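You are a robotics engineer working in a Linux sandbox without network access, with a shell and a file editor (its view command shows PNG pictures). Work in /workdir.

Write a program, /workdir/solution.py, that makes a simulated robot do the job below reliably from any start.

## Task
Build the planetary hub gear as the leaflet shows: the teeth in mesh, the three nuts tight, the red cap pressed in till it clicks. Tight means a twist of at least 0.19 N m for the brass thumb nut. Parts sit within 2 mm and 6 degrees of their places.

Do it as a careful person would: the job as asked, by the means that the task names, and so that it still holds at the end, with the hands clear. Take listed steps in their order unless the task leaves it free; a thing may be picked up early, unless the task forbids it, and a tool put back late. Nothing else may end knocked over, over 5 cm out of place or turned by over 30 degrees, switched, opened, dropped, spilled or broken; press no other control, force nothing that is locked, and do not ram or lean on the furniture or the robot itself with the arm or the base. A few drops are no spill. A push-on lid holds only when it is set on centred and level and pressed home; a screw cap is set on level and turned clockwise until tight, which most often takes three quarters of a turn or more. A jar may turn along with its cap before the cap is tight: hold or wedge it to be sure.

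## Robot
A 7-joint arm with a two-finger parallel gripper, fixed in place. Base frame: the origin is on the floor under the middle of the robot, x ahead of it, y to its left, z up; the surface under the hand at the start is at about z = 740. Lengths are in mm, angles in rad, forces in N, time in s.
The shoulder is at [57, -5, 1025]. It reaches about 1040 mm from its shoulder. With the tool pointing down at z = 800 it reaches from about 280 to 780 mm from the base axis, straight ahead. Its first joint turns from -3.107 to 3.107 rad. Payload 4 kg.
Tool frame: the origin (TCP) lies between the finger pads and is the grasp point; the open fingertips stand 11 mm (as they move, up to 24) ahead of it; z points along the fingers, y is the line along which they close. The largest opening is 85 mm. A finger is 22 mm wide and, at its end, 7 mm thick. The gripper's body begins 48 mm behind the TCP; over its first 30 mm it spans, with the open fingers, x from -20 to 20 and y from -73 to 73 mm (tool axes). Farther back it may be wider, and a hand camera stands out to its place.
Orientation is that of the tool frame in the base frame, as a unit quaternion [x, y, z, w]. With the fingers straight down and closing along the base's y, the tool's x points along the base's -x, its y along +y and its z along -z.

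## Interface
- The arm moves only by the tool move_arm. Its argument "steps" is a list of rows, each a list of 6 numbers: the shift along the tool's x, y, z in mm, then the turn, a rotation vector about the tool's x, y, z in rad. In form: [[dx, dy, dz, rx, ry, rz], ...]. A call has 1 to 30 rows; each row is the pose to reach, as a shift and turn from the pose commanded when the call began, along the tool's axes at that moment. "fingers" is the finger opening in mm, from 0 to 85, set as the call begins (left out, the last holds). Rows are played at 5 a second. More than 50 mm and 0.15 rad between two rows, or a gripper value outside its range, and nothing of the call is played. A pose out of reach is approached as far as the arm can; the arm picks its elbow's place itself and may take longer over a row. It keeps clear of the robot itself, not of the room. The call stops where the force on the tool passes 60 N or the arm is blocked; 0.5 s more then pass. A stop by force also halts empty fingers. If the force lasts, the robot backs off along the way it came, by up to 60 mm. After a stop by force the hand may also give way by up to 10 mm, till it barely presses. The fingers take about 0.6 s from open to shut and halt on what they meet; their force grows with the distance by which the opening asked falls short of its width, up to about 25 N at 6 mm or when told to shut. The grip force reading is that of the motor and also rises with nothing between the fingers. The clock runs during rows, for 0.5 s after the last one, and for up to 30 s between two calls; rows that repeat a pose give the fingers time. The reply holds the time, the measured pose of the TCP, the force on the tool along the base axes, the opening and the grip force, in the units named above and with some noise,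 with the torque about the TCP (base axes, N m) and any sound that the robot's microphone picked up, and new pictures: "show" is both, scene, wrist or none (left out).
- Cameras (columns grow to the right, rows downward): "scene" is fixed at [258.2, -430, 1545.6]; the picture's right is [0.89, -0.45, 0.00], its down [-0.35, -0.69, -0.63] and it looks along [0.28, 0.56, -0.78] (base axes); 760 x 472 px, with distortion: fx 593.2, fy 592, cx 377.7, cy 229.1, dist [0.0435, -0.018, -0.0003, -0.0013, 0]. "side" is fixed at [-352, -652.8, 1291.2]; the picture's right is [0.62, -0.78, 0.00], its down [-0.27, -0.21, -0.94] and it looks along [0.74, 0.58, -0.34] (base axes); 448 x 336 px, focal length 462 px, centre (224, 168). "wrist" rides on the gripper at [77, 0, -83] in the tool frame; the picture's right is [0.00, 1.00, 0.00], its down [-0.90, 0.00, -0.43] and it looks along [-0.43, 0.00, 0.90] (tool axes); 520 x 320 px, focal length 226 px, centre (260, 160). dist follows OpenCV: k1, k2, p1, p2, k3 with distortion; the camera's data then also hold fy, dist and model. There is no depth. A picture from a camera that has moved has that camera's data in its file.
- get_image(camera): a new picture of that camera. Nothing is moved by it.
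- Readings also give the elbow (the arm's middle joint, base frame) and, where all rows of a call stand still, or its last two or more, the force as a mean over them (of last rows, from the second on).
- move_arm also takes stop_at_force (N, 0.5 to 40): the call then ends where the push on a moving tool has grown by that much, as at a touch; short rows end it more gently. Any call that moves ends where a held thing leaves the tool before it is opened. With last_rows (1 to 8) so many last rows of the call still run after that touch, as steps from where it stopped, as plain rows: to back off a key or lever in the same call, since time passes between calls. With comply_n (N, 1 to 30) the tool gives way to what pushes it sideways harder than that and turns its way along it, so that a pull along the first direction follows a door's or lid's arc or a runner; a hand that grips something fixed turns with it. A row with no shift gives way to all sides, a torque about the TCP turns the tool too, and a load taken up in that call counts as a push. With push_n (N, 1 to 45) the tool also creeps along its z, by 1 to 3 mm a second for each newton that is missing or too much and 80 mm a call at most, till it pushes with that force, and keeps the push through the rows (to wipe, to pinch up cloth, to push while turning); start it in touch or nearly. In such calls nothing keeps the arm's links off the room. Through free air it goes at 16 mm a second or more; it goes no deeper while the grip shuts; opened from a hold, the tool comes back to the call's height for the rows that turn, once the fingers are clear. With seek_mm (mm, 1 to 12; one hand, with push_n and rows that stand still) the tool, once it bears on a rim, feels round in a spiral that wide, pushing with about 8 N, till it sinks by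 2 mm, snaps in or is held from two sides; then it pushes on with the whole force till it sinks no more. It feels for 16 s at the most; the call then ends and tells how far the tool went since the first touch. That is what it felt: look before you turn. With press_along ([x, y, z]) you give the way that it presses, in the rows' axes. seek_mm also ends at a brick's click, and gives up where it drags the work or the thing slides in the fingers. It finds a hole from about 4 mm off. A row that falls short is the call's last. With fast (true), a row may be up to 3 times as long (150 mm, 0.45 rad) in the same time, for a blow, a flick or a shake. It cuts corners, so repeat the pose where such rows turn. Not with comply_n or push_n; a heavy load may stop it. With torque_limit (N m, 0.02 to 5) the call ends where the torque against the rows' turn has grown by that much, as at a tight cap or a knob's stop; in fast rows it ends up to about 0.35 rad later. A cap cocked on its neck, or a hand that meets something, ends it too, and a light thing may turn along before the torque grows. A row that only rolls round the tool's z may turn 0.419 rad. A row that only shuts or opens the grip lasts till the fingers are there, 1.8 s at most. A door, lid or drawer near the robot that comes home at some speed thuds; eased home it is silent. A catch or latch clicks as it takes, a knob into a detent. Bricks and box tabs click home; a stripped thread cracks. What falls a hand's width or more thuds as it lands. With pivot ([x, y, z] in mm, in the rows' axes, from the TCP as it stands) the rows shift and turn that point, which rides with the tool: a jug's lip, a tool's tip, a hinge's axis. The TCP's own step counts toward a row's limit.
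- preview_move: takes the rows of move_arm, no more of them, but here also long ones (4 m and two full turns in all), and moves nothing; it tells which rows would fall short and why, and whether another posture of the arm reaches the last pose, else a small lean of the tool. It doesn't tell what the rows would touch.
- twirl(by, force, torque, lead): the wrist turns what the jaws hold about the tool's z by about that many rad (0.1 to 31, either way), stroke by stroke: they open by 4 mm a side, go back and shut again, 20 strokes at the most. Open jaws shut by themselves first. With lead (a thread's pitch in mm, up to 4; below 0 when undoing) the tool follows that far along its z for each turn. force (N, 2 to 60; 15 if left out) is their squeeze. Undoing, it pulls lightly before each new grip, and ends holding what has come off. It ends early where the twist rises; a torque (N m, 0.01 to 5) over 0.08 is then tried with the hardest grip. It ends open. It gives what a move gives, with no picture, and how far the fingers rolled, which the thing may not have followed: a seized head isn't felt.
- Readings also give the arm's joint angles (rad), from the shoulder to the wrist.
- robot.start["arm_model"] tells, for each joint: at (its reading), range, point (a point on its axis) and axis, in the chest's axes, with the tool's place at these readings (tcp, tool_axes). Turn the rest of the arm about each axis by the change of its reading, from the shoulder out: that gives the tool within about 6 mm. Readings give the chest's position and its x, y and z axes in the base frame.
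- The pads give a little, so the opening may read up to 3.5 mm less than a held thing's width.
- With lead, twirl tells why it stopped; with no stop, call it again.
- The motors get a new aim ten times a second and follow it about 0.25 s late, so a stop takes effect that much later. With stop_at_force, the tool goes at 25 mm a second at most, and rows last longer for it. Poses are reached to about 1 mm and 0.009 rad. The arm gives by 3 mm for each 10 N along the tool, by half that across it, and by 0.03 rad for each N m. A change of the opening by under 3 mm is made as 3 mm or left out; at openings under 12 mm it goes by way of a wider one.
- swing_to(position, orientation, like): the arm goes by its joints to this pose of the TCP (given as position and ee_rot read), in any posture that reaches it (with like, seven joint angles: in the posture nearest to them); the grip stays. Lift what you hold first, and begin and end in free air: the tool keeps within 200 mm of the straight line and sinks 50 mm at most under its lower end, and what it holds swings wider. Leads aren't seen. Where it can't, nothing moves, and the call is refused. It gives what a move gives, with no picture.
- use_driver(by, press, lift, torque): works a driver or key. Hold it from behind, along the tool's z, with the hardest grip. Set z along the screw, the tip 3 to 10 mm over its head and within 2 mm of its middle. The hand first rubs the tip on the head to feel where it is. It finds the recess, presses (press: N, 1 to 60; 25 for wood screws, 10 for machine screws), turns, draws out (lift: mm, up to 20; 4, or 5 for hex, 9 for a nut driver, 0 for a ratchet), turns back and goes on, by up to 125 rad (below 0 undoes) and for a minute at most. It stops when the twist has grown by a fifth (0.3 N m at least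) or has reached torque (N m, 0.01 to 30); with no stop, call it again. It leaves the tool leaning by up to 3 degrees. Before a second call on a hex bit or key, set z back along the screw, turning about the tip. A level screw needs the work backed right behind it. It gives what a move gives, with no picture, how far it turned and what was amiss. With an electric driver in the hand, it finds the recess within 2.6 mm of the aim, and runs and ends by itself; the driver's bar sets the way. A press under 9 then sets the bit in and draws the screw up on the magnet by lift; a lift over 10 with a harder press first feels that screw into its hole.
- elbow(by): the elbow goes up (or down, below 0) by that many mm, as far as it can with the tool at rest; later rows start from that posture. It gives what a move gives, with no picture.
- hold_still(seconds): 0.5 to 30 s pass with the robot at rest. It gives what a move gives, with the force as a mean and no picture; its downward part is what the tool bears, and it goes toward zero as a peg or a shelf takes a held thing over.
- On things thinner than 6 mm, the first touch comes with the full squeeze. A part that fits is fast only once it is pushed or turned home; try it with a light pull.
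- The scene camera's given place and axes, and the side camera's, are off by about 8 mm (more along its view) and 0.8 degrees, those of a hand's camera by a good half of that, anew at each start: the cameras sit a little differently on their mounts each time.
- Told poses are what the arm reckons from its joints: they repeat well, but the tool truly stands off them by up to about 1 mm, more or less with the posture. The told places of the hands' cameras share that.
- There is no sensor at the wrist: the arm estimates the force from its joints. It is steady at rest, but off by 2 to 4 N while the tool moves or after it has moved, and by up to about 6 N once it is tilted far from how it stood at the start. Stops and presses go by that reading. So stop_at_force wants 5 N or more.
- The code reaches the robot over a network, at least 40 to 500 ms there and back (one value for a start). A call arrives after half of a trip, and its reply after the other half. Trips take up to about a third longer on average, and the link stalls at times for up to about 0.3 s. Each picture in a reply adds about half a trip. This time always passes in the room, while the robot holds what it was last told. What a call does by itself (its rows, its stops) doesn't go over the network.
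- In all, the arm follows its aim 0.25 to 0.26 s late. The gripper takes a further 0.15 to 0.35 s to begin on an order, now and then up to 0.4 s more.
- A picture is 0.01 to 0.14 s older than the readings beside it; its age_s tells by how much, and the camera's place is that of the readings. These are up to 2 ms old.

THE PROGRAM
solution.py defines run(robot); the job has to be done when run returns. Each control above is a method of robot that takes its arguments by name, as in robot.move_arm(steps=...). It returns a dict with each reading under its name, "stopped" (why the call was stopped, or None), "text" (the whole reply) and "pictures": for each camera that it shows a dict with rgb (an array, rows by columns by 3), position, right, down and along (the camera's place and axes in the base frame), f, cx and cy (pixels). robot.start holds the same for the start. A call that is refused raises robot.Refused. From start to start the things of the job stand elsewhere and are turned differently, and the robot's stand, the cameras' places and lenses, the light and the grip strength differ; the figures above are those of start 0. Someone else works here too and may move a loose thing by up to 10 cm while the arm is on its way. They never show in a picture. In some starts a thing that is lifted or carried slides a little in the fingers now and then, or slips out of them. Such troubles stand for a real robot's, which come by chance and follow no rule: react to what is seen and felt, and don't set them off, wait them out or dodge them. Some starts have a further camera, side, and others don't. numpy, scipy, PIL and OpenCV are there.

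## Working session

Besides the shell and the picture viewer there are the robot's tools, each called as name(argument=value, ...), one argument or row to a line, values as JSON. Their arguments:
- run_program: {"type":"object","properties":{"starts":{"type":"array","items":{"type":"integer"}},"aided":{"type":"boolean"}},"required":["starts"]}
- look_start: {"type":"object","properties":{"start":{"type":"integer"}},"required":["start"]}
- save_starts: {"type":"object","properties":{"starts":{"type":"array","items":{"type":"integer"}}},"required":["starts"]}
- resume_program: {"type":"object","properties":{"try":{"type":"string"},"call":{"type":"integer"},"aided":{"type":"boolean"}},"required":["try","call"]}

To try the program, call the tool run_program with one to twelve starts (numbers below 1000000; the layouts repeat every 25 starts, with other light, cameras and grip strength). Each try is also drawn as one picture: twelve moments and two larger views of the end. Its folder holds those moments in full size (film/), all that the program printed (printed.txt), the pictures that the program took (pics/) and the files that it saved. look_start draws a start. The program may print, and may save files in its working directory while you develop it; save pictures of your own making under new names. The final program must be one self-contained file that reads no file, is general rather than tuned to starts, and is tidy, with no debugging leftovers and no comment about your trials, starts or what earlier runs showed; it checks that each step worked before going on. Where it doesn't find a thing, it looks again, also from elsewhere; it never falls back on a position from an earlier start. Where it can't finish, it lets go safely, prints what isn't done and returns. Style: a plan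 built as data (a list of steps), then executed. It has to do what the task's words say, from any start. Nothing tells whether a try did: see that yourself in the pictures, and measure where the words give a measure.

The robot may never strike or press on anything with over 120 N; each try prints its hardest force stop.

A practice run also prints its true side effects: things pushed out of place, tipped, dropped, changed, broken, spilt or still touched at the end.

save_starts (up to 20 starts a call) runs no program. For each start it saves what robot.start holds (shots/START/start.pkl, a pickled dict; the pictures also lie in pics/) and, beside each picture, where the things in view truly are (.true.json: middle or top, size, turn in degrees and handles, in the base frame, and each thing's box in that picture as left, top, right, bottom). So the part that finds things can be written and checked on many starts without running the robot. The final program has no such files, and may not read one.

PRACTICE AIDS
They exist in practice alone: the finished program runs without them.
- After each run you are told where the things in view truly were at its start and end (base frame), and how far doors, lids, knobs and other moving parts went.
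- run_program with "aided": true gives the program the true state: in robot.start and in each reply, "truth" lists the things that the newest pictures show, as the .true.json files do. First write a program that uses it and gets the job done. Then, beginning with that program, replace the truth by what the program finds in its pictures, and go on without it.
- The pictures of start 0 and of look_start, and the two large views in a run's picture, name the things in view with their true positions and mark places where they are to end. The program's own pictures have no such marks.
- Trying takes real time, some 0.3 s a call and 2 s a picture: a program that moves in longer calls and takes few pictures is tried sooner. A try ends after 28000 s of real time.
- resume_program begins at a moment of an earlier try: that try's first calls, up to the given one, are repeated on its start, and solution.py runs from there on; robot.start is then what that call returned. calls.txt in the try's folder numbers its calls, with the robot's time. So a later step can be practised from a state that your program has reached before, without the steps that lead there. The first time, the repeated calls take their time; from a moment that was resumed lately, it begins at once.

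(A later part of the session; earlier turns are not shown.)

```bash
cd /workdir && cat src/b_outline.py src/c_arm.py
```

```text
def slope_of(image):
    down, across = np.gradient(cv2.GaussianBlur(image, (0, 0), 1.0))
    return down + 1j * across


def plan_spectra(view, colour, z, xs, ys):
    """On a level plane: where a colour shows, and edges with their doubled direction; as Fourier spectra."""
    red, green, blue = np.moveaxis(np.log(view.rgb + 8), 2, 0)
    layers = [cv2.erode(view.open, np.ones((5, 5)), borderValue=0), colour, green, 3 * (red - green), 3 * (blue - green)]
    usable, colour, *channels = view.from_above(layers, z, xs, ys)
    edges = sum(slope_of(channel) ** 2 for channel in channels)
    edges *= usable / (abs(edges) + 0.06 * np.sqrt(abs(edges)) + 1e-9)
    return np.fft.rfft2([colour * usable, edges.real, edges.imag])


def outline_spectra(view, kind, middle, axis, pitch, size):
    """The filters that answer to a part's body and edges, seen on the level plane through its middle."""
    spokes = circle((0, 0), 1.0, 0.0, 24)[:, :2] @ null_space([axis]).T

    def drawn(radius, *heights):
        rays = np.vstack([middle + (z - kind.height / 2) * axis + radius * spokes for z in heights]) - view.place
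        flat = view.place[:2] - middle[:2] + rays[:, :2] * (middle[2] - view.place[2]) / rays[:, 2:]
        corners = cv2.convexHull(np.int32((flat[:, ::-1] / pitch + size // 2) * 48 + 16))
        return cv2.fillConvexPoly(np.zeros((3 * size, 3 * size), np.uint8), corners, 1, shift=4) > 0

    order = 1 if (view.place - middle) @ axis > 0 else -1
    faces = np.zeros((3 * size, 3 * size), np.uint8)
    for k, (radius, *ends) in enumerate(kind.profile[::order]):
        faces[drawn(radius, *ends)] = 2 * k + 1
        faces[drawn(radius, ends[::order][1])] = 2 * k + 2
    if kind.bore:
        far, near = (drawn(kind.bore, z) for z in (0, kind.height)[::order])
        faces[near] = faces.max() + 1
        faces[near & far] = 0
    areas = [cv2.resize(np.float32(faces == k), (size, size), interpolation=cv2.INTER_AREA) for k in range(faces.max() + 1)]
    body, slopes = 1 - areas[0], np.array([slope_of(area) for area in areas + areas[:1]])
    halo = cv2.GaussianBlur(body, (0, 0), max(2.5 / pitch, 1.5)) * (1 - body)
    edges = (slopes ** 2 / (abs(slopes) + 1e-9)).sum(0) / abs(slopes).sum()
    filters = [body / body.sum() - 0.6 * halo / halo.sum(), 1.5 * edges.real, 1.5 * edges.imag]
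    return np.fft.rfft2(np.fft.ifftshift(filters, (1, 2))).conj()


def match_outline(views, colours, kind, middle, axes, reach, heights, floor, solids, size=96):
    """Tries a part at every place near `middle`, with each of the axes, clear of the bench and of solids.

    Returns the best score, with its middle and axis.
    """
    pitch = 2 * (reach + 1.25 * np.hypot(kind.radius, kind.height / 2) + 4) / size
    offsets = (np.arange(size) - size // 2) * pitch
    xs, ys = middle[0] + offsets, middle[1] + offsets
    places = np.stack(np.meshgrid(xs, ys, indexing="ij"), -1)
    inside = norm(places[:, :, None] - solids[:, :2]) < solids[:, 2] - kind.bore
    headroom = heights[:, None, None] - np.where(inside, solids[:, 3], floor).max(2, initial=floor)
    allowed = (norm(places - middle[:2]) <= reach) & (headroom > min(kind.radius, kind.height / 2) - 4)
    plans = np.array([[plan_spectra(v, c, z, xs, ys) for v, c in zip(views, colours)] for z in heights], np.complex64)
    best = (-9.0, middle, axes[0])
    for axis in axes:
        filters = np.array([outline_spectra(view, kind, middle, axis, pitch, size) for view in views], np.complex64)
        scores = np.fft.irfft2((plans * filters).sum((1, 2))) / len(views) + 0.06 * (abs(headroom - kind.depth(axis[2])) < 3)
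        scores[~allowed | (heights - kind.depth(axis[2]) < floor - 3)[:, None, None]] = -9
        level, *cell = np.unravel_index(scores.argmax(), scores.shape)
        if scores.max() > best[0]:
            best = (float(scores.max()), np.r_[places[tuple(cell)], heights[level]], axis)
    return best


def directions(spacing):
    """Unit vectors in all directions, about so far apart."""
    return np.array([[*polar(np.sin(tilt), turn), np.cos(tilt)]
                     for tilt in np.linspace(0, np.pi, 2 * round(np.pi / 2 / spacing) + 1)
                     for turn in np.linspace(0, 2 * np.pi, max(1, round(2 * np.pi * np.sin(tilt) / spacing)), False)])


def fit_outline(views, colours, kind, near, floor, solids):
    """The score, middle and axis of a part that lies anyhow near a place."""
    coarse, fine = directions(0.39), directions(0.085)
    coarse = coarse[coarse[:, 2] >= kind.least_upright]

    def match(middle, axes, reach, heights):
        return match_outline(views, colours, kind, middle, axes, reach, heights, floor, solids)

    _, middle, _ = match(np.r_[near, floor + 15], coarse, 65, floor + np.arange(1.0, 85, 4))
    score, middle, axis = match(middle, coarse, 12, middle[2] + np.arange(-15, 15.1, 2.5))
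    for _ in range(3):
        before, (score, middle, axis) = score, match(middle, fine[fine @ axis > 0.96], 5, middle[2] + np.arange(-4, 4.1))
        if score < before + 0.02:
            break
    return score, middle, axis


# ---------------------------------------------------------------- moving

SHOULDER = np.array([60.0, 0.0, 1025.0])
CAMERA = np.array([77.0, 0.0, -83.0])       # in the tool's axes
WRIST_BACK = 310.0
WRIST_REACH, LOADED_REACH = 722.0, 700.0    # from the shoulder; the second with a heavy part
FINGER_HALF_WIDTH = 11.0
GIVE = 0.3                                  # mm for each N along the tool


def attitude(yaw, lean=0.0):
    """The tool's axes with the camera towards `yaw` and the fingers leaning that way from straight down."""
    return Rotation.from_euler("ZY", [yaw, -lean]).as_matrix() @ np.diag([1.0, -1.0, -1.0])


def bearing(xy):
    return np.arctan2(xy[1] - SHOULDER[1], xy[0] - SHOULDER[0])


def tip_length(gap):
    return np.interp(gap, [20, 26, 40, 60, 85], [24.1, 23.8, 22.5, 18.8, 10.8])


@dataclass
class Pose:
    place: np.ndarray
    yaw: float
    lean: float = 0.0

    def axes(self):
        return attitude(self.yaw, self.lean)

    def shifted(self, shift):
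        return Pose(self.place + shift, self.yaw, self.lean)

    def at_height(self, z):
        return Pose(np.r_[self.place[:2], z], self.yaw, self.lean)

    def way_to(self, end, step=45.0, eased=False):
        """Poses on the straight way to `end`, a row apart."""
        rows = max(norm(end.place - self.place) / step, np.hypot(end.yaw - self.yaw, end.lean - self.lean) / 0.13)
        count = int(np.ceil(max(rows, 1)))
        shares = np.arange(1, count + 1) / count
        if eased and rows > 0.2:
            shares = np.r_[shares[:-1], 1 - 0.25 / count, 1]
        return [Pose(self.place + (end.place - self.place) * s, self.yaw + (end.yaw - self.yaw) * s,
                     self.lean + (end.lean - self.lean) * s) for s in shares]

    def stretch(self):
        return norm(self.place - WRIST_BACK * self.axes()[:, 2] - SHOULDER)

    def in_reach(self, reach=WRIST_REACH):
        heading = bearing(self.place)
        inward = -np.sin(self.lean) * np.cos(self.yaw - heading)
        return 300 < self.stretch() < reach and abs(self.yaw - heading) < 2.5 and inward < 0.4

    def drawn_back(self, radius=np.inf, reach=WRIST_REACH):
        """The pose moved towards the shoulder until it is in reach and no farther out than `radius`."""
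        out = self.place[:2] - SHOULDER[:2]
        pose = self.shifted(np.r_[out * (min(1.0, radius / norm(out)) - 1), 0])
        while pose.stretch() > reach:
            pose = pose.shifted(np.r_[-2 * out / norm(out), 0])
        return pose

    def tips(self, gap):
        """The height of the fingers' lowest corner."""
        return self.place[2] - tip_length(gap) * np.cos(self.lean) - FINGER_HALF_WIDTH * abs(np.sin(self.lean))

    def hand(self, gap):
        """Upright cylinders (x, y, radius, bottom) that cover the hand."""
        spheres = hand_spheres(gap)
        middles = spheres[:, :3] @ self.axes().T + self.place
        return np.c_[middles[:, :2], spheres[:, 3], middles[:, 2] - spheres[:, 3]]


def way_along(route, step, eased=False):
    return [pose for start, end in zip(route, route[1:]) for pose in start.way_to(end, step, eased)]


def hand_spheres(gap):
    """Spheres (x, y, z, radius) in the tool's axes that cover the hand."""
    tip, half = tip_length(gap), gap / 2
    spheres = [(83, 0, -96, 26), (-48, 0, -130, 25), (0, 0, -110, 45), (0, 0, -180, 47), (0, 0, -250, 47)]
    for side in (-1, 1):
        spheres += [(62, 28 * side, -150, 28), (0, 45 * side, -62, 28), (0, (half + 16) * side, tip - 50, 18)]
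        spheres += [(x, (half + thick) * side, tip - back, thick)
                    for x in (-7.5, 0, 7.5) for back, thick in ((3.5, 3.5), (14, 4.5), (28, 6))]
    return np.array(spheres)


def clearance(poses, gap, obstacles):
    """How far the hand stays from some upright cylinders (x, y, radius, top)."""
    hand = np.vstack([pose.hand(gap) for pose in poses])
    near = obstacles[norm(obstacles[:, None, :2] - [pose.place[:2] for pose in poses]).min(1) < 330]
    aside = norm(hand[:, None, :2] - near[:, :2]) - near[:, 2] - hand[:, 2:3]
    return np.maximum(aside, hand[:, 3:] - near[:, 3]).min(initial=200)


class Arm:
    """Moves the tool to poses in the base frame and keeps the latest readings.

    Rows count from the commanded pose, which no reading tells: the tool only stands near it.
    So it is reckoned from the rows that were sent and drawn slowly towards the readings.
    """

    def __init__(self, robot):
        self.robot = robot
        self.mount = np.zeros(6)
        self.sounds = []
        self.note(robot.start)

    def note(self, reply, aim=None):
        """Takes in a reply; `aim` is the pose that was commanded, if it is known."""
        self.reply, self.gap = reply, reply["finger_gap"]
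        self.place, self.axes = np.array(reply["position"], float), Rotation.from_quat(reply["ee_rot"]).as_matrix()
        if reply.get("heard"):
            self.sounds.append(str(reply["heard"]))
        if aim is None:
            yaw = np.arctan2(self.axes[0, 1], -self.axes[1, 1])
            near = bearing(self.place) + 1.3 * reply["joint angles"][6]
            self.pose = Pose(self.place, near + wrap(yaw - near), np.arcsin(self.axes[2, 0]))
            self.aim_place, self.aim_axes, self.readings = self.place, self.axes, 1
            return
        miss, twist = self.place - aim.place, Rotation.from_matrix(self.axes @ aim.axes().T).as_rotvec()
        self.readings += 1
        gain = max(1 / self.readings, 0.2) * (norm(miss) < 2.0 and norm(twist) < 0.02)
        self.pose, self.aim_place = aim, aim.place + gain * miss
        self.aim_axes = Rotation.from_rotvec(gain * twist).as_matrix() @ aim.axes()

    def send(self, poses, **options):
        """Plays poses as rows. Returns why the arm stopped early, or None."""
        for first in range(0, len(poses), 22):
            chunk = poses[first:first + 22]
            rows = [[*self.aim_axes.T @ (p.place - self.aim_place),
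                     *Rotation.from_matrix(self.aim_axes.T @ p.axes()).as_rotvec()] for p in chunk]
            reply = self.robot.move_arm(steps=np.round(rows, 4).tolist(), **options)
            self.note(reply, None if reply["stopped"] else chunk[-1])
            if reply["stopped"]:
                return reply["stopped"]
        return None

    def stay(self, **options):
        """A row that leaves the commanded pose as it is."""
        kept = self.aim_place, self.aim_axes, self.readings
        self.note(self.robot.move_arm(steps=[[0.0] * 6], **options), self.pose)
        self.aim_place, self.aim_axes, self.readings = kept

    def go(self, *route, step=45.0, eased=True, **options):
        """Straight moves through free air, from pose to pose."""
        way, end = way_along([self.pose, *route], step, eased), route[-1]
        for _ in range(3):
            stopped = self.send(way, **options)
            if stopped:
                raise Trouble(f"a move ended early ({stopped})")
            if norm(self.place - end.place) > 2.0:
                self.stay()
            if norm(self.place - end.place) <= 2.0 and norm(self.axes - end.axes(), None) < 0.04:
                return
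            if norm(self.reply["contact_force"]) > 18:
                raise Trouble("something is in the hand's way")
            trace("reaim", (self.place - end.place).round(1), round(norm(self.axes - end.axes(), None), 3), self.reply["contact_force"])
            self.note(self.reply)
            way = self.pose.way_to(end, 10.0)
        raise Trouble("the hand does not get to its place")

    def feel(self, z, force=6.0, step=1.5):
        """Goes straight down or up to a height, unless something bears first. Returns whether it did."""
        start = self.pose
        stopped = self.send(start.way_to(start.at_height(z), step), stop_at_force=force)
        if stopped:
            self.note(self.reply, start.at_height(self.place[2]))
        return bool(stopped)

    def roll(self, by, step=0.41, wait=0, **options):
        """Turns the upright tool about its axis, anticlockwise from above. Returns whether it was stopped."""
        count = int(np.clip(np.ceil(abs(by) / step), 1, 30 - wait))
        rows = [[0.0] * 6] * wait + [[0, 0, 0, 0, 0, -by * (k + 1) / count] for k in range(count)]
        start = self.pose
        reply = self.robot.move_arm(steps=rows, **options)
        self.note(reply, None if reply["stopped"] or "push_n" in options else Pose(start.place, start.yaw + by))
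        return bool(reply["stopped"])

    def seek(self, force, width):
        """Feels round for an opening under the held part, then takes the push off again."""
        down = np.round(-self.axes[2], 3).tolist()
        self.note(self.robot.move_arm(steps=[[0.0] * 6], push_n=force, seek_mm=width, press_along=down))
        trace("seek", self.place, self.reply["contact_force"], self.reply["text"].split("chest axes")[-1][60:])
        self.ease_off(force)

    def ease_off(self, force):
        """Draws the commanded pose back by as much as the arm gives under a push."""
        self.note(self.robot.move_arm(steps=[[*GIVE * force * self.axes[2], 0, 0, 0]]))

    def look(self, **options):
        self.stay(show="wrist", **options)
        view = View(self.reply["pictures"]["wrist"], self.mount)
        tip, half = tip_length(self.gap), self.gap / 2
        for side in (-1, 1):
            for xs, ys, zs in (((-12, 12), (half - 1, half + 11), (tip + 1.5, tip - 40)),
                               ((-19, 19), (12, half + 35), (tip - 36, -60))):
                view.hide(np.array([(x, side * y, z) for x in xs for y in ys for z in zs]) @ self.axes.T + self.place)
        return view

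    def wrist_flipped(self):
        """Whether the wrist is bent backwards, which leaves an upright tool too little roll one way."""
        return self.reply["joint angles"][5] < 0

    def unfold(self, end):
        """Swings to a pose with the elbow up and the last joint in the middle of its range."""
        heading = bearing(end.place)
        like = [heading, 0.15, 0.0, 1.9, 0.0, 0.9, end.yaw - heading]
        orientation = Rotation.from_matrix(end.axes()).as_quat().tolist()
        self.note(self.robot.swing_to(position=end.place.tolist(), orientation=orientation, like=like))
```

```bash
cd /workdir && cat src/d_parts.py src/e_scene.py
```

```text
# ---------------------------------------------------------------- the parts

@dataclass
class Kind:
    """A kind of part. Heights count from its underside; `rest` and `seat` from the bench to its underside."""
    profile: list       # cylinders (radius, from, to) along its axis
    bore: float
    colour: str
    width: float        # between the jaws
    grip_z: float       # of the fingertips
    seat: float         # in the build
    rims: list
    rest: float = 0.0   # where it is laid out
    teeth: int = 0
    tooth_radii: tuple = ()
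    tooth_z: float = 0.0

    def __post_init__(self):
        self.radius, self.height = max(self.profile)[0], self.profile[-1][2]
        self.flat, self.heavy = self.radius > self.height, self.radius > 40
        self.reach = LOADED_REACH if self.heavy else WRIST_REACH
        self.least_upright = 0.8 if self.heavy else -0.01 if len(self.profile) == 1 else -1.0

    def depth(self, upright):
        """How far it reaches below its middle; `upright` is the upward part of its axis."""
        aslant = np.sqrt(max(0.0, 1 - upright ** 2))
        return max(radius * aslant - (z - self.height / 2) * upright for radius, *ends in self.profile for z in ends)

    def solids(self, xy, base):
        return [(*xy, radius, base + top) for radius, _, top in self.profile]

    def phase(self, view, xy, base):
        """The turn of its teeth and how clearly they show."""
        return tooth_phase(view, xy, base + self.tooth_z, self.tooth_radii, self.teeth) if self.teeth else (0.0, 1.0)


def thrice(rim, distance, angle):
    return [replace(rim, offset=(distance, angle + k * THIRD)) for k in range(3)]


def raised(rim, by):
    return replace(rim, z=rim.z + by)


DECK = Rim(DECK_R, DECK_Z, "grey", 1)
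POST = Rim(POST_R, POST_Z, "grey", 1)
HOLES = thrice(Rim(HOLE_R, FLOOR_Z, "grey", -1), HOLE_CIRCLE, 0.0)
STUDS = thrice(Rim(STUD_R, STUD_Z, "grey", 1), STUD_CIRCLE, THIRD / 2)
COVER_HOLES = (thrice(Rim(5.5, 5, "blue", -1), HOLE_CIRCLE, 0.0)
               + thrice(Rim(3.6, 5, "blue", -1), STUD_CIRCLE, THIRD / 2))

CARRIER = Kind([(70, 0, DECK_Z), (49.5, DECK_Z, FLOOR_Z), (5, FLOOR_Z, POST_Z)], 0, "steel", 10, 20, 0, [DECK])
RING = Kind([(62, 0, 19)], 52, "black", 12, 1.2, DECK_Z,
            [Rim(62, 19, "grey", -1, facing=-1), Rim(62, 0, "grey", -1, facing=1)],
            teeth=42, tooth_radii=(52.5, 55), tooth_z=19)
PIN = Kind([(5, 0, 44)], 0, "gleam", 10, 31, 3.3, [Rim(3.5, 44, "grey", 1)], rest=4)
WASHER = Kind([(13, 0, 2)], 5.6, "yellow", 25.5, -2.5, FLOOR_Z, [Rim(12.8, 2, "warm", 1), Rim(5.6, 2, "warm", -1)], rest=15)
PLANET = Kind([(20.3, 0, 14), (10, 14, 24)], 5.3, "gleam", 20, 16, 17, [Rim(5.35, 24, "grey", -1)],
              teeth=15, tooth_radii=(16.5, 18.5), tooth_z=14)
SUN = Kind([(16.5, 0, 14), (9.3, 14, 24)], 5.3, "yellow", 18.5, 16, 17, [Rim(5.35, 24, "grey", -1)],
           teeth=12, tooth_radii=(13, 15), tooth_z=14)
COVER = Kind([(47, 0, 5), (17.5, 5, 18)], 10, "blue", 35, 7, 42.5, [Rim(47.2, 5, "blue", 1)])
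NUT = Kind([(7, 0, 12), (12.3, 12, 22)], 2.8, "yellow", 24.3, 14, 48.0, [Rim(3.1, 22, "grey", -1), Rim(12, 22, "warm", 1)])
CAP = Kind([(10.5, 0, 6), (15, 6, 14.5), (12.5, 14.5, 18)], 0, "red", 29.7, 9, 54.5, [Rim(14.3, 14, "red", 1)])
KINDS = {"carrier": CARRIER, "ring": RING, "pin": PIN, "washer": WASHER, "planet": PLANET, "sun": SUN,
         "cover": COVER, "nut": NUT, "cap": CAP}

RING_WALL_R = 55.6          # the middle of the ring's wall
NUT_LEAD = 1.0              # of its thread
NUT_TIPS = 63.5             # fingertips that turn a nut pass over the cover's boss
NUT_TWIST = 0.4             # N m at the wrist that end a stroke: well over the 0.19 asked and the reading's noise


@dataclass(eq=False)
class Thing:
    """A loose part; `xy` is under its middle and `base` is the height of its lowest point."""
    name: str
    xy: np.ndarray
    base: float
    score: float = 9.0
    laid_out: bool = False      # seen standing where it was laid out
    axis: np.ndarray = field(default_factory=UP.copy)       # None while it is not known how it lies
    turn: float = 0.0
    measured: bool = False

    @property
    def kind(self):
        return KINDS[self.name]

    def stands(self):
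        return self.axis is not None and self.axis[2] == 1

    def middle(self, floor):
        return np.r_[self.xy, floor + self.base + self.kind.depth(self.axis[2])]

    def solids(self):
        kind = self.kind
        if self.stands():
            return kind.solids(self.xy, self.base)
        return [(*self.xy, np.hypot(kind.radius, kind.height / 2), self.base + kind.height)]

    def settle(self, middle, axis, floor):
        """Takes on a fitted pose, rounded to standing or lying where it is close to that."""
        self.xy, self.axis, self.base = middle[:2], axis, middle[2] - floor - self.kind.depth(axis[2])
        if self.base < 3.5:
            self.base = 0.0
            if abs(axis[2]) < 0.26:
                self.axis = np.r_[axis[:2] / norm(axis[:2]), 0.0]
        if abs(axis[2]) > (0.95 if self.base == 0 and not self.kind.flat else 0.99):
            self.axis = UP * np.sign(axis[2])


# ---------------------------------------------------------------- the bench

CELL = 5.0
XS, YS = np.arange(150.0, 1100, CELL), np.arange(-450.0, 900, CELL)
CELLS = np.stack(np.meshgrid(XS, YS, indexing="ij"), -1)


def read_cells(layer, xy):
    return map_coordinates(np.float32(layer), np.moveaxis((xy - CELLS[0, 0]) / CELL, -1, 0), order=1)


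class Scene:
    """What is known of the bench and of the things on it."""

    def __init__(self):
        self.floor, self.hue = 740.0, np.zeros(2)
        self.bare, self.usable = np.zeros((2, *CELLS.shape[:2]), bool)
        self.leaflet = np.zeros((0, 4))
        self.things, self.stands, self.rack_angle = [], [], np.pi / 2
        self.carrier, self.built = None, []

    def seat(self, name, index=0):
        """Where the axis of a part belongs."""
        if name in ("pin", "washer", "planet") and index < 3:
            return HOLES[index].centre(self.carrier)
        return STUDS[index].centre(self.carrier) if name == "nut" else self.carrier[:2].copy()

    def build_solids(self):
        if self.carrier is None:
            return []
        solids = CARRIER.solids(self.carrier[:2], 0)
        solids += [(*stud.centre(self.carrier), *size) for stud in STUDS for size in ((PILLAR_R, PILLAR_Z), (3, STUD_Z))]
        for name, index in self.built:
            if name == "ring":
                solids += [(x, y, 6, top) for x, y, top in circle(self.carrier, RING_WALL_R, RING.seat + RING.height, 40)]
            else:
                solids += KINDS[name].solids(self.seat(name, index), KINDS[name].seat)
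        return solids

    def solids(self, without=None):
        """Upright cylinders (x, y, radius, top) for the build, the stands and the loose parts."""
        loose = [solid for thing in self.things if thing is not without for solid in thing.solids()]
        return np.reshape(self.build_solids() + self.stands + loose, (-1, 4)) + self.floor * np.array([0, 0, 0, 1])

    def obstacles(self, without=None, over=0.0):
        """The leaflet, and the solids that stand out over a height."""
        solids = self.solids(without)
        return np.vstack([self.leaflet, solids[solids[:, 3] > self.floor + over + 3]])

    def room(self, xy):
        """How far it is from some points to anything but bare bench."""
        return read_cells(CELL * distance_transform_edt(self.bare), xy)

    def bench_top(self):
        """The cells that lie well inside the outline of the bare bench."""
        outlines = cv2.findContours(np.uint8(self.bare), cv2.RETR_EXTERNAL, cv2.CHAIN_APPROX_SIMPLE)[0]
        inside = cv2.fillConvexPoly(np.zeros(self.bare.shape, np.uint8), cv2.convexHull(max(outlines, key=cv2.contourArea)), 1)
        return cv2.erode(inside, np.ones((9, 9)), borderValue=0) > 0

    def mark(self, xy, radius, bare):
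        self.bare[norm(CELLS - xy) < radius] = bare

    def easy_spots(self):
        spots = CELLS[::4, ::4].reshape(-1, 2)
        return spots[abs(norm(spots - SHOULDER[:2]) - 510) < 125]

    def detour(self, start, end, radius):
        """The point by way of which a part is carried over the most bare bench."""
        vias = np.vstack([(start + end) / 2, self.easy_spots()])
        shares, costs = np.linspace(0, 1, 30)[:, None, None], 0
        for point in (start, end):
            crowded = np.clip(1 - (self.room(point + shares * (vias - point)) - radius) / 30, 0, 1).mean(0)
            costs = costs + norm(vias - point) * (1 + 3 * crowded)
        return vias[costs.argmin()]

    def map_bench(self, views):
        """Notes where the bench is bare, where the leaflet stands, and where the hand can get at things."""
        self.hue = bench_colour(views)
        bare, leaflet = np.zeros((2, *CELLS.shape[:2]), bool)
        for view in views:
            layers = colour_layers(view, self.hue)
            paper = leaflet_mask(view, layers, self.floor)
            plain = cv2.erode(layers["bench"] * view.open * (1 - paper), np.ones((3, 3)))
            plain, paper = view.from_above([plain, paper], self.floor, XS, YS)
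            bare |= plain > 0.5
            leaflet |= paper > 0.5
        leaflet &= ~bare
        hidden = np.maximum.accumulate(leaflet, 0)
        behind = np.cumsum(hidden, 0) * CELL
        columns = np.dstack([CELLS, np.full_like(behind, 15), self.floor + np.minimum(3 * behind + 45, 300)])
        self.bare, self.leaflet = bare, columns[::4, ::4][(leaflet & (behind < 140))[::4, ::4]]
        self.usable = (CELL * distance_transform_edt(~hidden) > 15) & (norm(CELLS - SHOULDER[:2]) < 920)

    def take_stock(self, views, names, sought=None):
        """Notes the upright loose parts that the views show, and their stands. In doubt a part is of the kind sought."""
        self.things = [t for t in self.things if not t.laid_out and t.score > 1]
        for view in views:
            for score, name, xy in spot_parts(view, self.hue, self.floor, names):
                on_carrier = self.carrier is not None and norm(xy - self.carrier[:2]) < CARRIER.radius
                if on_carrier or not read_cells(self.usable, xy[None]):
                    continue
                score += 0.7 * (name == sought and score > 1.5)
                rivals = [t for t in self.things if norm(t.xy - xy) < max(20, KINDS[name].radius / 2)]
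                if not rivals or score > max(t.score for t in rivals):
                    self.things = [t for t in self.things if t not in rivals]
                    self.things.append(Thing(name, xy, KINDS[name].rest, score, laid_out=True))
        washers, pins = ([t.xy for t in self.things if t.name == name and t.laid_out] for name in ("washer", "pin"))
        pairs = [complex(*(a - b)) ** 2 for a in washers for b in washers if abs(norm(a - b) - WASHER_PITCH) < 5]
        if pairs:
            self.rack_angle = np.angle(sum(pairs)) / 2
        self.stands += [(*xy, RACK_WIDTH / 2, RACK_HEIGHT) for xy in washers]
        self.stands += [(*xy, PIN_PITCH / 2, BLOCK_HEIGHT) for xy in pins]
        trace("stock", *[f"{t.name}{t.score:.1f}@{t.xy[0]:.0f},{t.xy[1]:.0f}" for t in self.things])

    def strays(self, views, name):
        """Places where a part may have fallen: where its colour shows unexplained, and on the build and the stands."""
        shown, coloured = np.sum([view.from_above([view.open, view.open * colour_layers(view, self.hue)[KINDS[name].colour]],
                                                  self.floor + 5, XS, YS) for view in views], 0)
        share = coloured / (shown + 0.5)
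        for x, y, radius, _ in self.solids():
            share[norm(CELLS - (x, y)) < radius + 10] = 0
        share = cv2.GaussianBlur(share * self.bench_top() * self.usable, (0, 0), 1.2)
        peaks = (share == cv2.dilate(share, np.ones((13, 13)))) & (share > 0.08)
        trace("strays", *[f"{s:.2f}@{x:.0f},{y:.0f}" for (x, y), s in zip(CELLS[peaks], share[peaks])])
        places = sorted(zip(share[peaks], CELLS[peaks]), key=lambda place: -place[0])[:4] + [(0.05, self.carrier[:2])]
        for stand in self.stands:
            if all(norm(xy - stand[:2]) > 60 for _, xy in places):
                places.append((0.0, np.array(stand[:2])))
        return [Thing(name, xy, 0.0, score, axis=None) for score, xy in places]
```

```bash
cd /workdir && cat src/f_hand.py
```

```text
# ---------------------------------------------------------------- handling parts

# Survey views: heading from the shoulder, the camera's distance from it, and the tool's lean.
SURVEY = [(0.7, 420, 0.2), (-0.1, 420, 0.2), (-0.28, 560, 0.44), (0.28, 560, 0.44), (0.8, 560, 0.44),
          (0.7, 650, 0.73), (0.25, 650, 0.73), (-0.2, 650, 0.73)]
# The leans at which the hand works close to the bench; the first and the last are a right angle apart.
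LEANS = np.r_[-0.52, -0.25, np.arange(8) * 0.15]


@dataclass
class Grip:
    pose: Pose
    width: float
    set_lean: float     # with which the part is put down or in


@dataclass
class Held:
    """A part in the fingers; `middle` and `axis` are in the tool's axes, and `turn` counts from its yaw."""
    thing: Thing
    grip: Grip
    middle: np.ndarray
    axis: np.ndarray
    turn: float


class Handler(Scene):
    """Finds loose parts, takes them, carries them and sets them upright."""

    def __init__(self, robot):
        super().__init__()
        self.arm, self.held = Arm(robot), None
        self.doubted, self.failed_grips = [], []

    # ------------------------------------------------------------ getting about

    def held_place(self, pose):
        """Where the held part is with the tool at a pose: under its middle, and the height of its lowest point."""
        middle = pose.place + pose.axes() @ self.held.middle
        return middle[:2], middle[2] - self.floor - self.held.thing.kind.depth(pose.axes()[2] @ self.held.axis)

    def hold_pose(self, xy, base, yaw):
        """The tool's pose that puts the held part's middle over a point and its lowest point at a height."""
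        pose = Pose(np.zeros(3), yaw, self.held.grip.set_lean)
        now_xy, now_base = self.held_place(pose)
        return pose.shifted(np.r_[xy - now_xy, base - now_base])

    def cruise_height(self):
        """The height of the tool at which the fingers and what they hold pass over everything."""
        top = max([STUD_Z] + [solid[3] for solid in self.build_solids()]) + 10
        return max(self.floor + top + 24, self.hold_pose(np.zeros(2), top, 0.0).place[2] if self.held else 0)

    def lifted(self, pose, solids):
        """The pose at the least height at which the hand and its part pass well over what is below."""
        kind, (xy, base) = self.held.thing.kind, self.held_place(pose)
        bodies = np.vstack([pose.hand(self.arm.gap), (*xy, np.hypot(kind.radius, kind.height / 2), self.floor + base)])
        near = norm(bodies[:, None, :2] - solids[:, :2]) < bodies[:, 2:3] + solids[:, 2] + 28
        ground = np.where(near, solids[:, 3], self.floor + 22).max(1, initial=self.floor + 22)
        return pose.shifted(UP * (ground + 10 - bodies[:, 3]).max())

    def begin_high(self, pose):
        """Rises, draws back and swings into the usual posture at a pose high over the near bench."""
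        arm = self.arm
        arm.go(arm.pose.at_height(max(arm.place[2], self.cruise_height())).drawn_back())
        arm.go(arm.pose.drawn_back(480).at_height(max(arm.place[2], self.floor + 240)), fingers=20)
        arm.unfold(pose)

    def travel(self, end, **options):
        """Goes to a pose. An empty hand that is to stand upright gets there in the usual posture."""
        for arrived in (False, True):
            if not self.held and end.lean == 0 and self.arm.wrist_flipped():
                gap, heading = self.arm.gap, bearing(self.arm.place)
                self.begin_high(Pose(np.r_[SHOULDER[:2] + polar(420, heading), self.floor + 260], heading))
                options.setdefault("fingers", gap)
            elif arrived:
                return
            self.cross(end, **options)

    def cross(self, end, **options):
        """Goes up, across and down, drawing back towards the robot where the leaflet is in the way.

        A part is carried over bare bench where that can be, and no higher than needed.
        """
        arm, kind = self.arm, self.held.thing.kind if self.held else None
        reach = kind.reach if kind else WRIST_REACH
        if clearance([end], options.get("fingers", arm.gap), self.leaflet) < -4:
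            raise Trouble("the leaflet is in the way")
        z = max(self.cruise_height(), min(arm.pose.place[2], end.place[2]))
        up, over = (p.at_height(max(z, p.place[2])).drawn_back(reach=reach) for p in (arm.pose, end))
        routes = [[up, over]] + [[up, up.drawn_back(r, reach), over.drawn_back(r, reach), over] for r in (620, 520)]
        step = 45.0 if not kind else 22.0 if kind.heavy else 32.0
        carried = kind and norm(up.place - over.place) > 100
        if carried:
            middle = up.way_to(over, 10.0)
            middle = middle[len(middle) // 2]
            via = self.detour(self.held_place(up)[0], self.held_place(over)[0], kind.radius)
            routes.insert(0, [up, middle.shifted(np.r_[via - self.held_place(middle)[0], 0]), over])
            solids = self.solids()
            routes = [[self.lifted(p, solids).drawn_back(reach=reach) for p in [up, *way_along(route, 0.9 * step)]]
                      for route in routes]
        for route in routes:
            if clearance(way_along(route, 32.0), arm.gap, self.leaflet) >= 12:
                break
        else:
            route = max(routes, key=lambda r: round(clearance(way_along(r, 32.0), arm.gap, self.leaflet)))
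        if carried:
            arm.go(*route, step=step, eased=False)
            route = []
        elif options.get("fingers", 99) < arm.gap - 3 and up.place[2] > arm.place[2] + 15:
            arm.go(route.pop(0))
        route = [arm.pose, *route, end]
        legs = [b for a, b in zip(route, route[1:]) if norm(a.place - b.place) + abs(a.yaw - b.yaw) + abs(a.lean - b.lean) > 0.01]
        arm.go(*legs or [end], step=step, **options)
        self.check_hold()

    def check_hold(self):
        if self.held and abs(self.arm.gap - self.held.grip.width) > 4.5:
            raise Trouble(f"the {self.held.thing.name} slipped in the fingers")

    def raised_clear(self, pose, gap, without=None):
        """The pose, raised as far as it takes to have the hand clear of what is known."""
        obstacles = self.obstacles(without)
        for _ in range(8):
            if clearance([pose], gap, obstacles) > 6:
                break
            pose = pose.shifted(8 * UP).drawn_back()
        return pose

    def eye_pose(self, xy, yaw, lean, tips, back=55.0):
        """A pose that has a point of the bench well in view, with the fingertips at least so high."""
        pose = Pose(np.r_[xy - polar(back * np.clip(1 - lean, 0.4, 1), yaw), self.floor + tips + 24], yaw, lean)
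        return self.raised_clear(pose.drawn_back(), self.arm.gap)

    def touch(self, xy, yaw, height, gap=0.0, above=5.0):
        """Feels with the fingertips for a top near a height, and returns the height that they got to."""
        over = Pose(np.r_[xy, self.floor + height + tip_length(gap) + above], yaw)
        self.travel(over, fingers=gap)
        self.arm.feel(over.place[2] - above - 6, step=1.0)
        trace("touched", round(self.arm.place[2] - tip_length(gap) - self.floor - height, 2))
        return self.arm.place[2] - tip_length(gap) - self.floor

    # ------------------------------------------------------------ finding parts

    def survey(self, twist=0.0):
        """Takes pictures of the whole bench."""
        arm, views = self.arm, []
        for heading, radius, lean in SURVEY:
            yaw = heading + twist
            pose = Pose(np.r_[SHOULDER[:2] + polar(radius, yaw), self.floor + 330] - attitude(yaw, lean) @ CAMERA, yaw, lean)
            if not views:
                self.begin_high(pose)
            arm.go(pose)
            views.append(arm.look())
        self.map_bench(views)
        return views

    def wanted_names(self):
        return list({s.part: None for s in PLAN if s.part != "carrier" and (s.part, s.index) not in self.built})

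    def measure(self, thing):
        """Brings the place and turn of a standing part up to date from close by; says whether it is there."""
        kind, base, grip = thing.kind, self.floor + thing.base, self.choose_grip(replace(thing, measured=True), thing).pose
        tips = thing.base + kind.height + (50 if kind.heavy else 20)
        for rise, back in ((0, 40 if kind.heavy else 55), (25, 25)):
            self.travel(self.eye_pose(thing.xy, grip.yaw, grip.lean, tips + rise, back), fingers=kind.width + 10)
            view = self.arm.look()
            pose, share = fit_rims(view, kind.rims, thing.xy, base, 12.0 if kind.heavy else 8.0)
            pose[2], clear = kind.phase(view, pose, base)
            if kind is COVER:
                pose, share = fit_turned(view, kind.rims + COVER_HOLES, pose, base)
            trace("measure", thing.name, pose.round(2), (pose[:2] - thing.xy).round(1), round(share, 2), round(clear, 2))
            thing.measured = share >= 0.6 and clear >= 0.4
            if thing.measured:
                thing.xy, thing.turn = pose[:2], pose[2]
                break
        return thing.measured

    def locate(self, thing):
        """Finds how a part lies that is somewhere near its noted place; says whether it is there."""
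        kind = thing.kind
        twins = [t.xy for t in self.things if t.name == thing.name and t is not thing and t.base == 0 and t.laid_out]
        twins += [self.seat(name, index) for name, index in self.built if name == thing.name]
        solids = np.vstack([self.solids(thing), *[(*xy, 0.7 * kind.radius + 3, np.inf) for xy in twins]])
        for least in (0.56, 0.78):
            near, yaw, views = thing.xy, bearing(thing.xy), []
            lean = next((k for k in LEANS[2:] if Pose(np.r_[near, self.floor + 100], yaw, k).stretch() < 700), LEANS[-1])
            for aside, back in ((80, 40), (0, 10), (-80, 40)):
                self.travel(self.eye_pose(near + polar(aside, yaw + np.pi / 2), yaw, lean, 48 + kind.radius, back), fingers=0)
                views.append(self.arm.look())
            colours = [colour_layers(view, self.hue)[kind.colour] for view in views]
            score, middle, axis = fit_outline(views, colours, kind, near, self.floor, solids)
            trace("LOCATE", thing.name, round(score, 2), near.round(), (middle - self.floor * UP).round(1), axis.round(2), _keep(self, thing, views, solids, middle))
            if score < least:
                return False
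            thing.settle(middle, axis, self.floor)
            if score > 0.85 and norm(thing.xy - near) < 25:
                break
        return True

    def inspect(self, thing):
        """Learns enough about a noted part to take it; says whether it is there."""
        if thing.stands() and self.measure(thing):
            return True
        if thing.laid_out or not self.locate(thing):
            return False
        if thing.stands() and (thing.base == 0 or thing.kind is WASHER):
            self.measure(thing)
        return True

    def doubts(self, thing):
        return sum(name == thing.name and norm(xy - thing.xy) < 15 for name, xy in self.doubted)

    def find(self, name):
        """Goes to a loose part of that kind and looks at it. If it is not as noted, the bench is searched anew."""
        for twist in (None, 0.12, -0.12):
            guesses = []
            if twist is not None:
                views = self.survey(twist)
                self.take_stock(views, self.wanted_names(), name)
                guesses = self.strays(views, name)
            noted = sorted((t for t in self.things if t.name == name), key=lambda t: self.doubts(t) - t.score)
            for thing in [t for t in noted[:1] if self.doubts(t) < 3] if twist is None else noted + guesses:
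                self.things = [t for t in self.things if t is not thing] + [thing]
                self.doubted.append((name, thing.xy))
                if self.inspect(thing):
                    self.doubted.pop()
                    return thing
                self.things.remove(thing)
        raise Trouble(f"no {name} was found")

    # ------------------------------------------------------------ choosing a grip

    def usual_grips(self, thing, yaw, lean, set_lean):
        """Grips on a part that is more or less upright: by its hub, head or edge, or by the ring's wall."""
        kind, axes = thing.kind, attitude(yaw, lean)
        point = thing.middle(self.floor) + (kind.grip_z - kind.height / 2) * thing.axis
        back = np.interp(lean, [0, 0.3 if kind is WASHER else 0.8], [FINGER_HALF_WIDTH, 1])
        place = point - np.r_[polar(back, yaw), 0] + axes @ [FINGER_HALF_WIDTH, 0, -tip_length(kind.width)]
        walls = [side * RING_WALL_R * axes[:, 1] for side in (1, -1)] if kind is RING else [np.zeros(3)]
        return [Grip(Pose(place + wall - (wall @ thing.axis) * UP, yaw, lean), kind.width, set_lean) for wall in walls]

    def fallen_grip(self, thing, yaw, lean, set_lean, off_centre):
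        """A grip across the widest place of a part, with the fingers off the ground now and when it is put down."""
        kind, axes, middle = thing.kind, attitude(yaw, lean), thing.middle(self.floor)
        radius, low, high = max(kind.profile)
        tips = middle + ((low + high - kind.height) / 2 + off_centre) * thing.axis + 6 * axes[:, 2]
        for up in (UP, axes @ attitude(yaw, set_lean)[2]):
            lowest = up @ (tips - middle) - FINGER_HALF_WIDTH * abs(up @ axes[:, 0])
            tips = tips + up * max(0.0, 0.7 - kind.depth(up @ thing.axis) - lowest)
        return Grip(Pose(tips - tip_length(2 * radius) * axes[:, 2], yaw, lean), 2 * radius, set_lean)

    def grips(self, thing):
        """Yields the grips for a part, each with a cost for the handling that it leaves to be done."""
        kind, heading = thing.kind, bearing(thing.xy)
        on_rack = kind is WASHER and thing.laid_out     # its ribs leave the edge free only along the rack
        along = self.rack_angle + np.pi / 2 if on_rack else np.arctan2(thing.axis[1], thing.axis[0])
        yaws = heading + wrap(along - heading, np.pi) + np.pi * np.arange(-1, 2)
        for yaw in yaws if on_rack else np.r_[yaws, heading + 0.26 * np.arange(-9, 10)]:
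            askew = abs(thing.axis[:2] @ polar(1, yaw + np.pi / 2))
            tilt = np.arctan2(thing.axis[:2] @ polar(1, yaw), thing.axis[2])
            for lean in LEANS if askew < 0.3 else []:
                cost = abs(yaw - heading) + 5 * abs(lean) + 30 * askew
                if thing.axis[2] > 0.88 or kind.flat:
                    # A washer on a flat top is pinched best by the corners of leaning fingers.
                    if lean >= (0.25 if kind is WASHER and not on_rack else 0):
                        cost += 25 * (lean > 0 and thing.measured and kind is not WASHER)
                        set_lean = np.clip(lean + tilt, LEANS[0], LEANS[-1])
                        yield from ((cost, grip) for grip in self.usual_grips(thing, yaw, lean, set_lean))
                    continue
                turns = [(0, tilt)] + [(15, wrap(tilt + side)) for side in (np.pi / 2, -np.pi / 2) if abs(tilt) > 2.2]
                more, turn = next(((more, turn) for more, turn in turns if LEANS[0] - 0.2 < lean + turn < LEANS[-1] + 0.2), (30, 0))
                set_lean = np.clip(lean + turn, LEANS[0], LEANS[-1])
                for off_centre in (0, -9, 9, -18, 18) if kind is PIN and thing.base > 0 else (0,):
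                    yield cost + more + 0.3 * abs(off_centre), self.fallen_grip(thing, yaw, lean, set_lean, off_centre)

    def choose_grip(self, thing, noted=None):
        """The grip that is easiest, keeps clear of other things and has not failed before."""
        obstacles, reach = self.obstacles(noted or thing, thing.base), thing.kind.reach

        def rating(option):
            cost, grip = option
            pose = grip.pose
            room = clearance([pose, pose.shifted(25 * UP)], grip.width + 9, obstacles)
            failed = sum(norm(p.place - pose.place) < 20 and abs(p.yaw - pose.yaw) + abs(p.lean - pose.lean) < 0.3
                         for p in self.failed_grips)
            return 3 * min(room, 3) + min(room, 12) - cost - 10 * failed

        options = [(cost, g) for cost, g in self.grips(thing) if g.pose.in_reach(reach) and g.pose.shifted(18 * UP).in_reach(reach)]
        if not options:
            self.doubted.append((thing.name, thing.xy))
            raise Trouble(f"the {thing.name} is out of reach")
        return max(options, key=rating)[1]

    # ------------------------------------------------------------ taking and putting down

    def grasp(self, thing, grip):
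        """Closes the fingers on a part and lifts it a little."""
        arm, kind, pose = self.arm, thing.kind, grip.pose
        top = thing.middle(self.floor)[2] + kind.depth(-thing.axis[2])
        above, opening = pose.shifted(UP * (top - pose.tips(grip.width) + 5)), grip.width + 9 + 3 * kind.heavy
        if thing.measured and abs(pose.yaw - arm.pose.yaw) < 0.3:
            arm.go(above.at_height(max(arm.pose.place[2], above.place[2])).drawn_back(), above)
        else:
            self.travel(above.at_height(self.raised_clear(above, opening, thing).place[2]), fingers=opening)
        pinch = kind is WASHER and not thing.laid_out
        touched = arm.feel(pose.place[2] - 2 * pinch - 4 * (kind.heavy and not thing.measured), 8.0, 1.0 if pinch else 3.0)
        if touched and arm.place[2] > pose.place[2] + (2.5 if thing.measured and not pinch else 6):
            raise Trouble(f"the fingers met something on the way to the {thing.name}")
        if touched and pinch:
            thing.base = arm.pose.tips(grip.width) - self.floor
            arm.send([arm.pose.shifted(-12 * GIVE * UP)])
        arm.stay(fingers=0)
        middle, axis = arm.axes.T @ (thing.middle(self.floor) - arm.place), arm.axes.T @ thing.axis
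        trace("grip", thing.name, middle.round(2), arm.gap, arm.reply["gripper_force"], arm.reply["contact_force"], round(pose.yaw - bearing(thing.xy), 2), round(pose.lean, 2), round(grip.set_lean, 2))
        if abs(arm.gap - grip.width) > 3.2:
            arm.stay(fingers=opening)
            raise Trouble(f"the fingers missed the {thing.name}")
        middle[1], axis[1] = np.sign(middle[1]) * RING_WALL_R if kind is RING else 0, 0
        self.held = Held(thing, grip, middle, axis / norm(axis), thing.turn - pose.yaw)
        self.things.remove(thing)
        if thing.measured and thing.base == 0:
            self.mark(thing.xy, kind.radius + 15, True)
        if thing.laid_out:
            self.doubted += [(thing.name, thing.xy)] * 2
        arm.go(pose.shifted(18 * UP), step=5.0)
        self.check_hold()

    def pick(self, name):
        """Takes a part so that it can be put in. One that is far off or has fallen is first stood up near by."""
        for _ in range(5):
            thing = self.find(name)
            grip = self.choose_grip(thing)
            try:
                self.grasp(thing, grip)
            except Trouble:
                if not self.held:
                    self.failed_grips.append(grip.pose)
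                    self.doubted.append((name, thing.xy))
                raise
            if thing.measured and (grip.pose.lean == 0 or name == "washer"):
                return
            self.put_down()
        raise Trouble(f"the {name} does not come to stand")

    def free_place(self):
        """A bare spot and a yaw for putting the held part down, with room for the hand to take it again."""
        held, obstacles = self.held, self.obstacles()
        kind, spots = held.thing.kind, self.easy_spots()
        ratings = np.minimum(self.room(spots) - kind.radius, 50) - 0.02 * norm(spots - self.arm.place[:2])
        fallen = held.thing.axis[2] < 0.88
        options = []
        for k in np.argsort(-ratings)[:12]:
            for yaw in bearing(spots[k]) + np.array([-1.2, 1.2] if fallen else [0, -0.8, 0.8]):
                poses = [self.hold_pose(spots[k], 0.0, yaw)]
                poses += [Pose(np.r_[spots[k], self.floor + 22], yaw, lean) for lean in LEANS[[0, -1]] if fallen]
                room = clearance(poses, held.grip.width + 10, obstacles)
                rating = ratings[k] + 2 * min(room, 12) - 2 * abs(yaw - bearing(spots[k]))
                options.append((rating - 99 * sum(not pose.in_reach(kind.reach) for pose in poses), k, yaw))
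        _, k, yaw = max(options)
        return spots[k], yaw

    def put_down(self):
        """Sets the held part on the bare bench."""
        spot, yaw = self.free_place()
        pose = self.hold_pose(spot, 0.0, yaw)
        upright = pose.axes()[2] @ self.held.axis > 0.95
        self.travel(pose.shifted(14 * UP))
        self.arm.feel(pose.place[2] - 6)
        self.check_hold()
        trace("put down", self.held.thing.name, spot, round(self.arm.place[2] - pose.place[2], 1), round(yaw - bearing(spot), 2), round(pose.lean, 2), upright)
        thing = self.let_go(0.0)
        self.mark(spot, thing.kind.radius + 5, False)
        if upright and abs(self.arm.pose.lean - pose.lean) < 0.1:
            thing.axis = UP

    def let_go(self, base, margin=6.0):
        """Opens the fingers and lifts them. The part is noted as loose, lying in a way not yet known."""
        arm, held = self.arm, self.held
        thing = Thing(held.thing.name, self.held_place(arm.pose)[0], base, axis=None)
        arm.stay(fingers=held.grip.width + margin)
        self.things.append(thing)
        self.held = None
        arm.go(arm.pose.shifted(24 * UP).drawn_back(), step=10.0)
        return thing

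    def empty_hand(self):
        """Puts down what the fingers still hold, or notes where a part that slipped out may lie."""
        arm, held = self.arm, self.held
        if not held:
            return
        arm.stay(fingers=0)
        if arm.gap > 1.2:
            held.grip.width = arm.gap
            self.put_down()
            return
        xy = self.held_place(arm.pose)[0]
        behind = held.thing.xy - xy
        self.things.append(Thing(held.thing.name, xy + behind * min(1.0, 20 / (norm(behind) + 1e-6)), 0.0, axis=None))
        self.held = None
```

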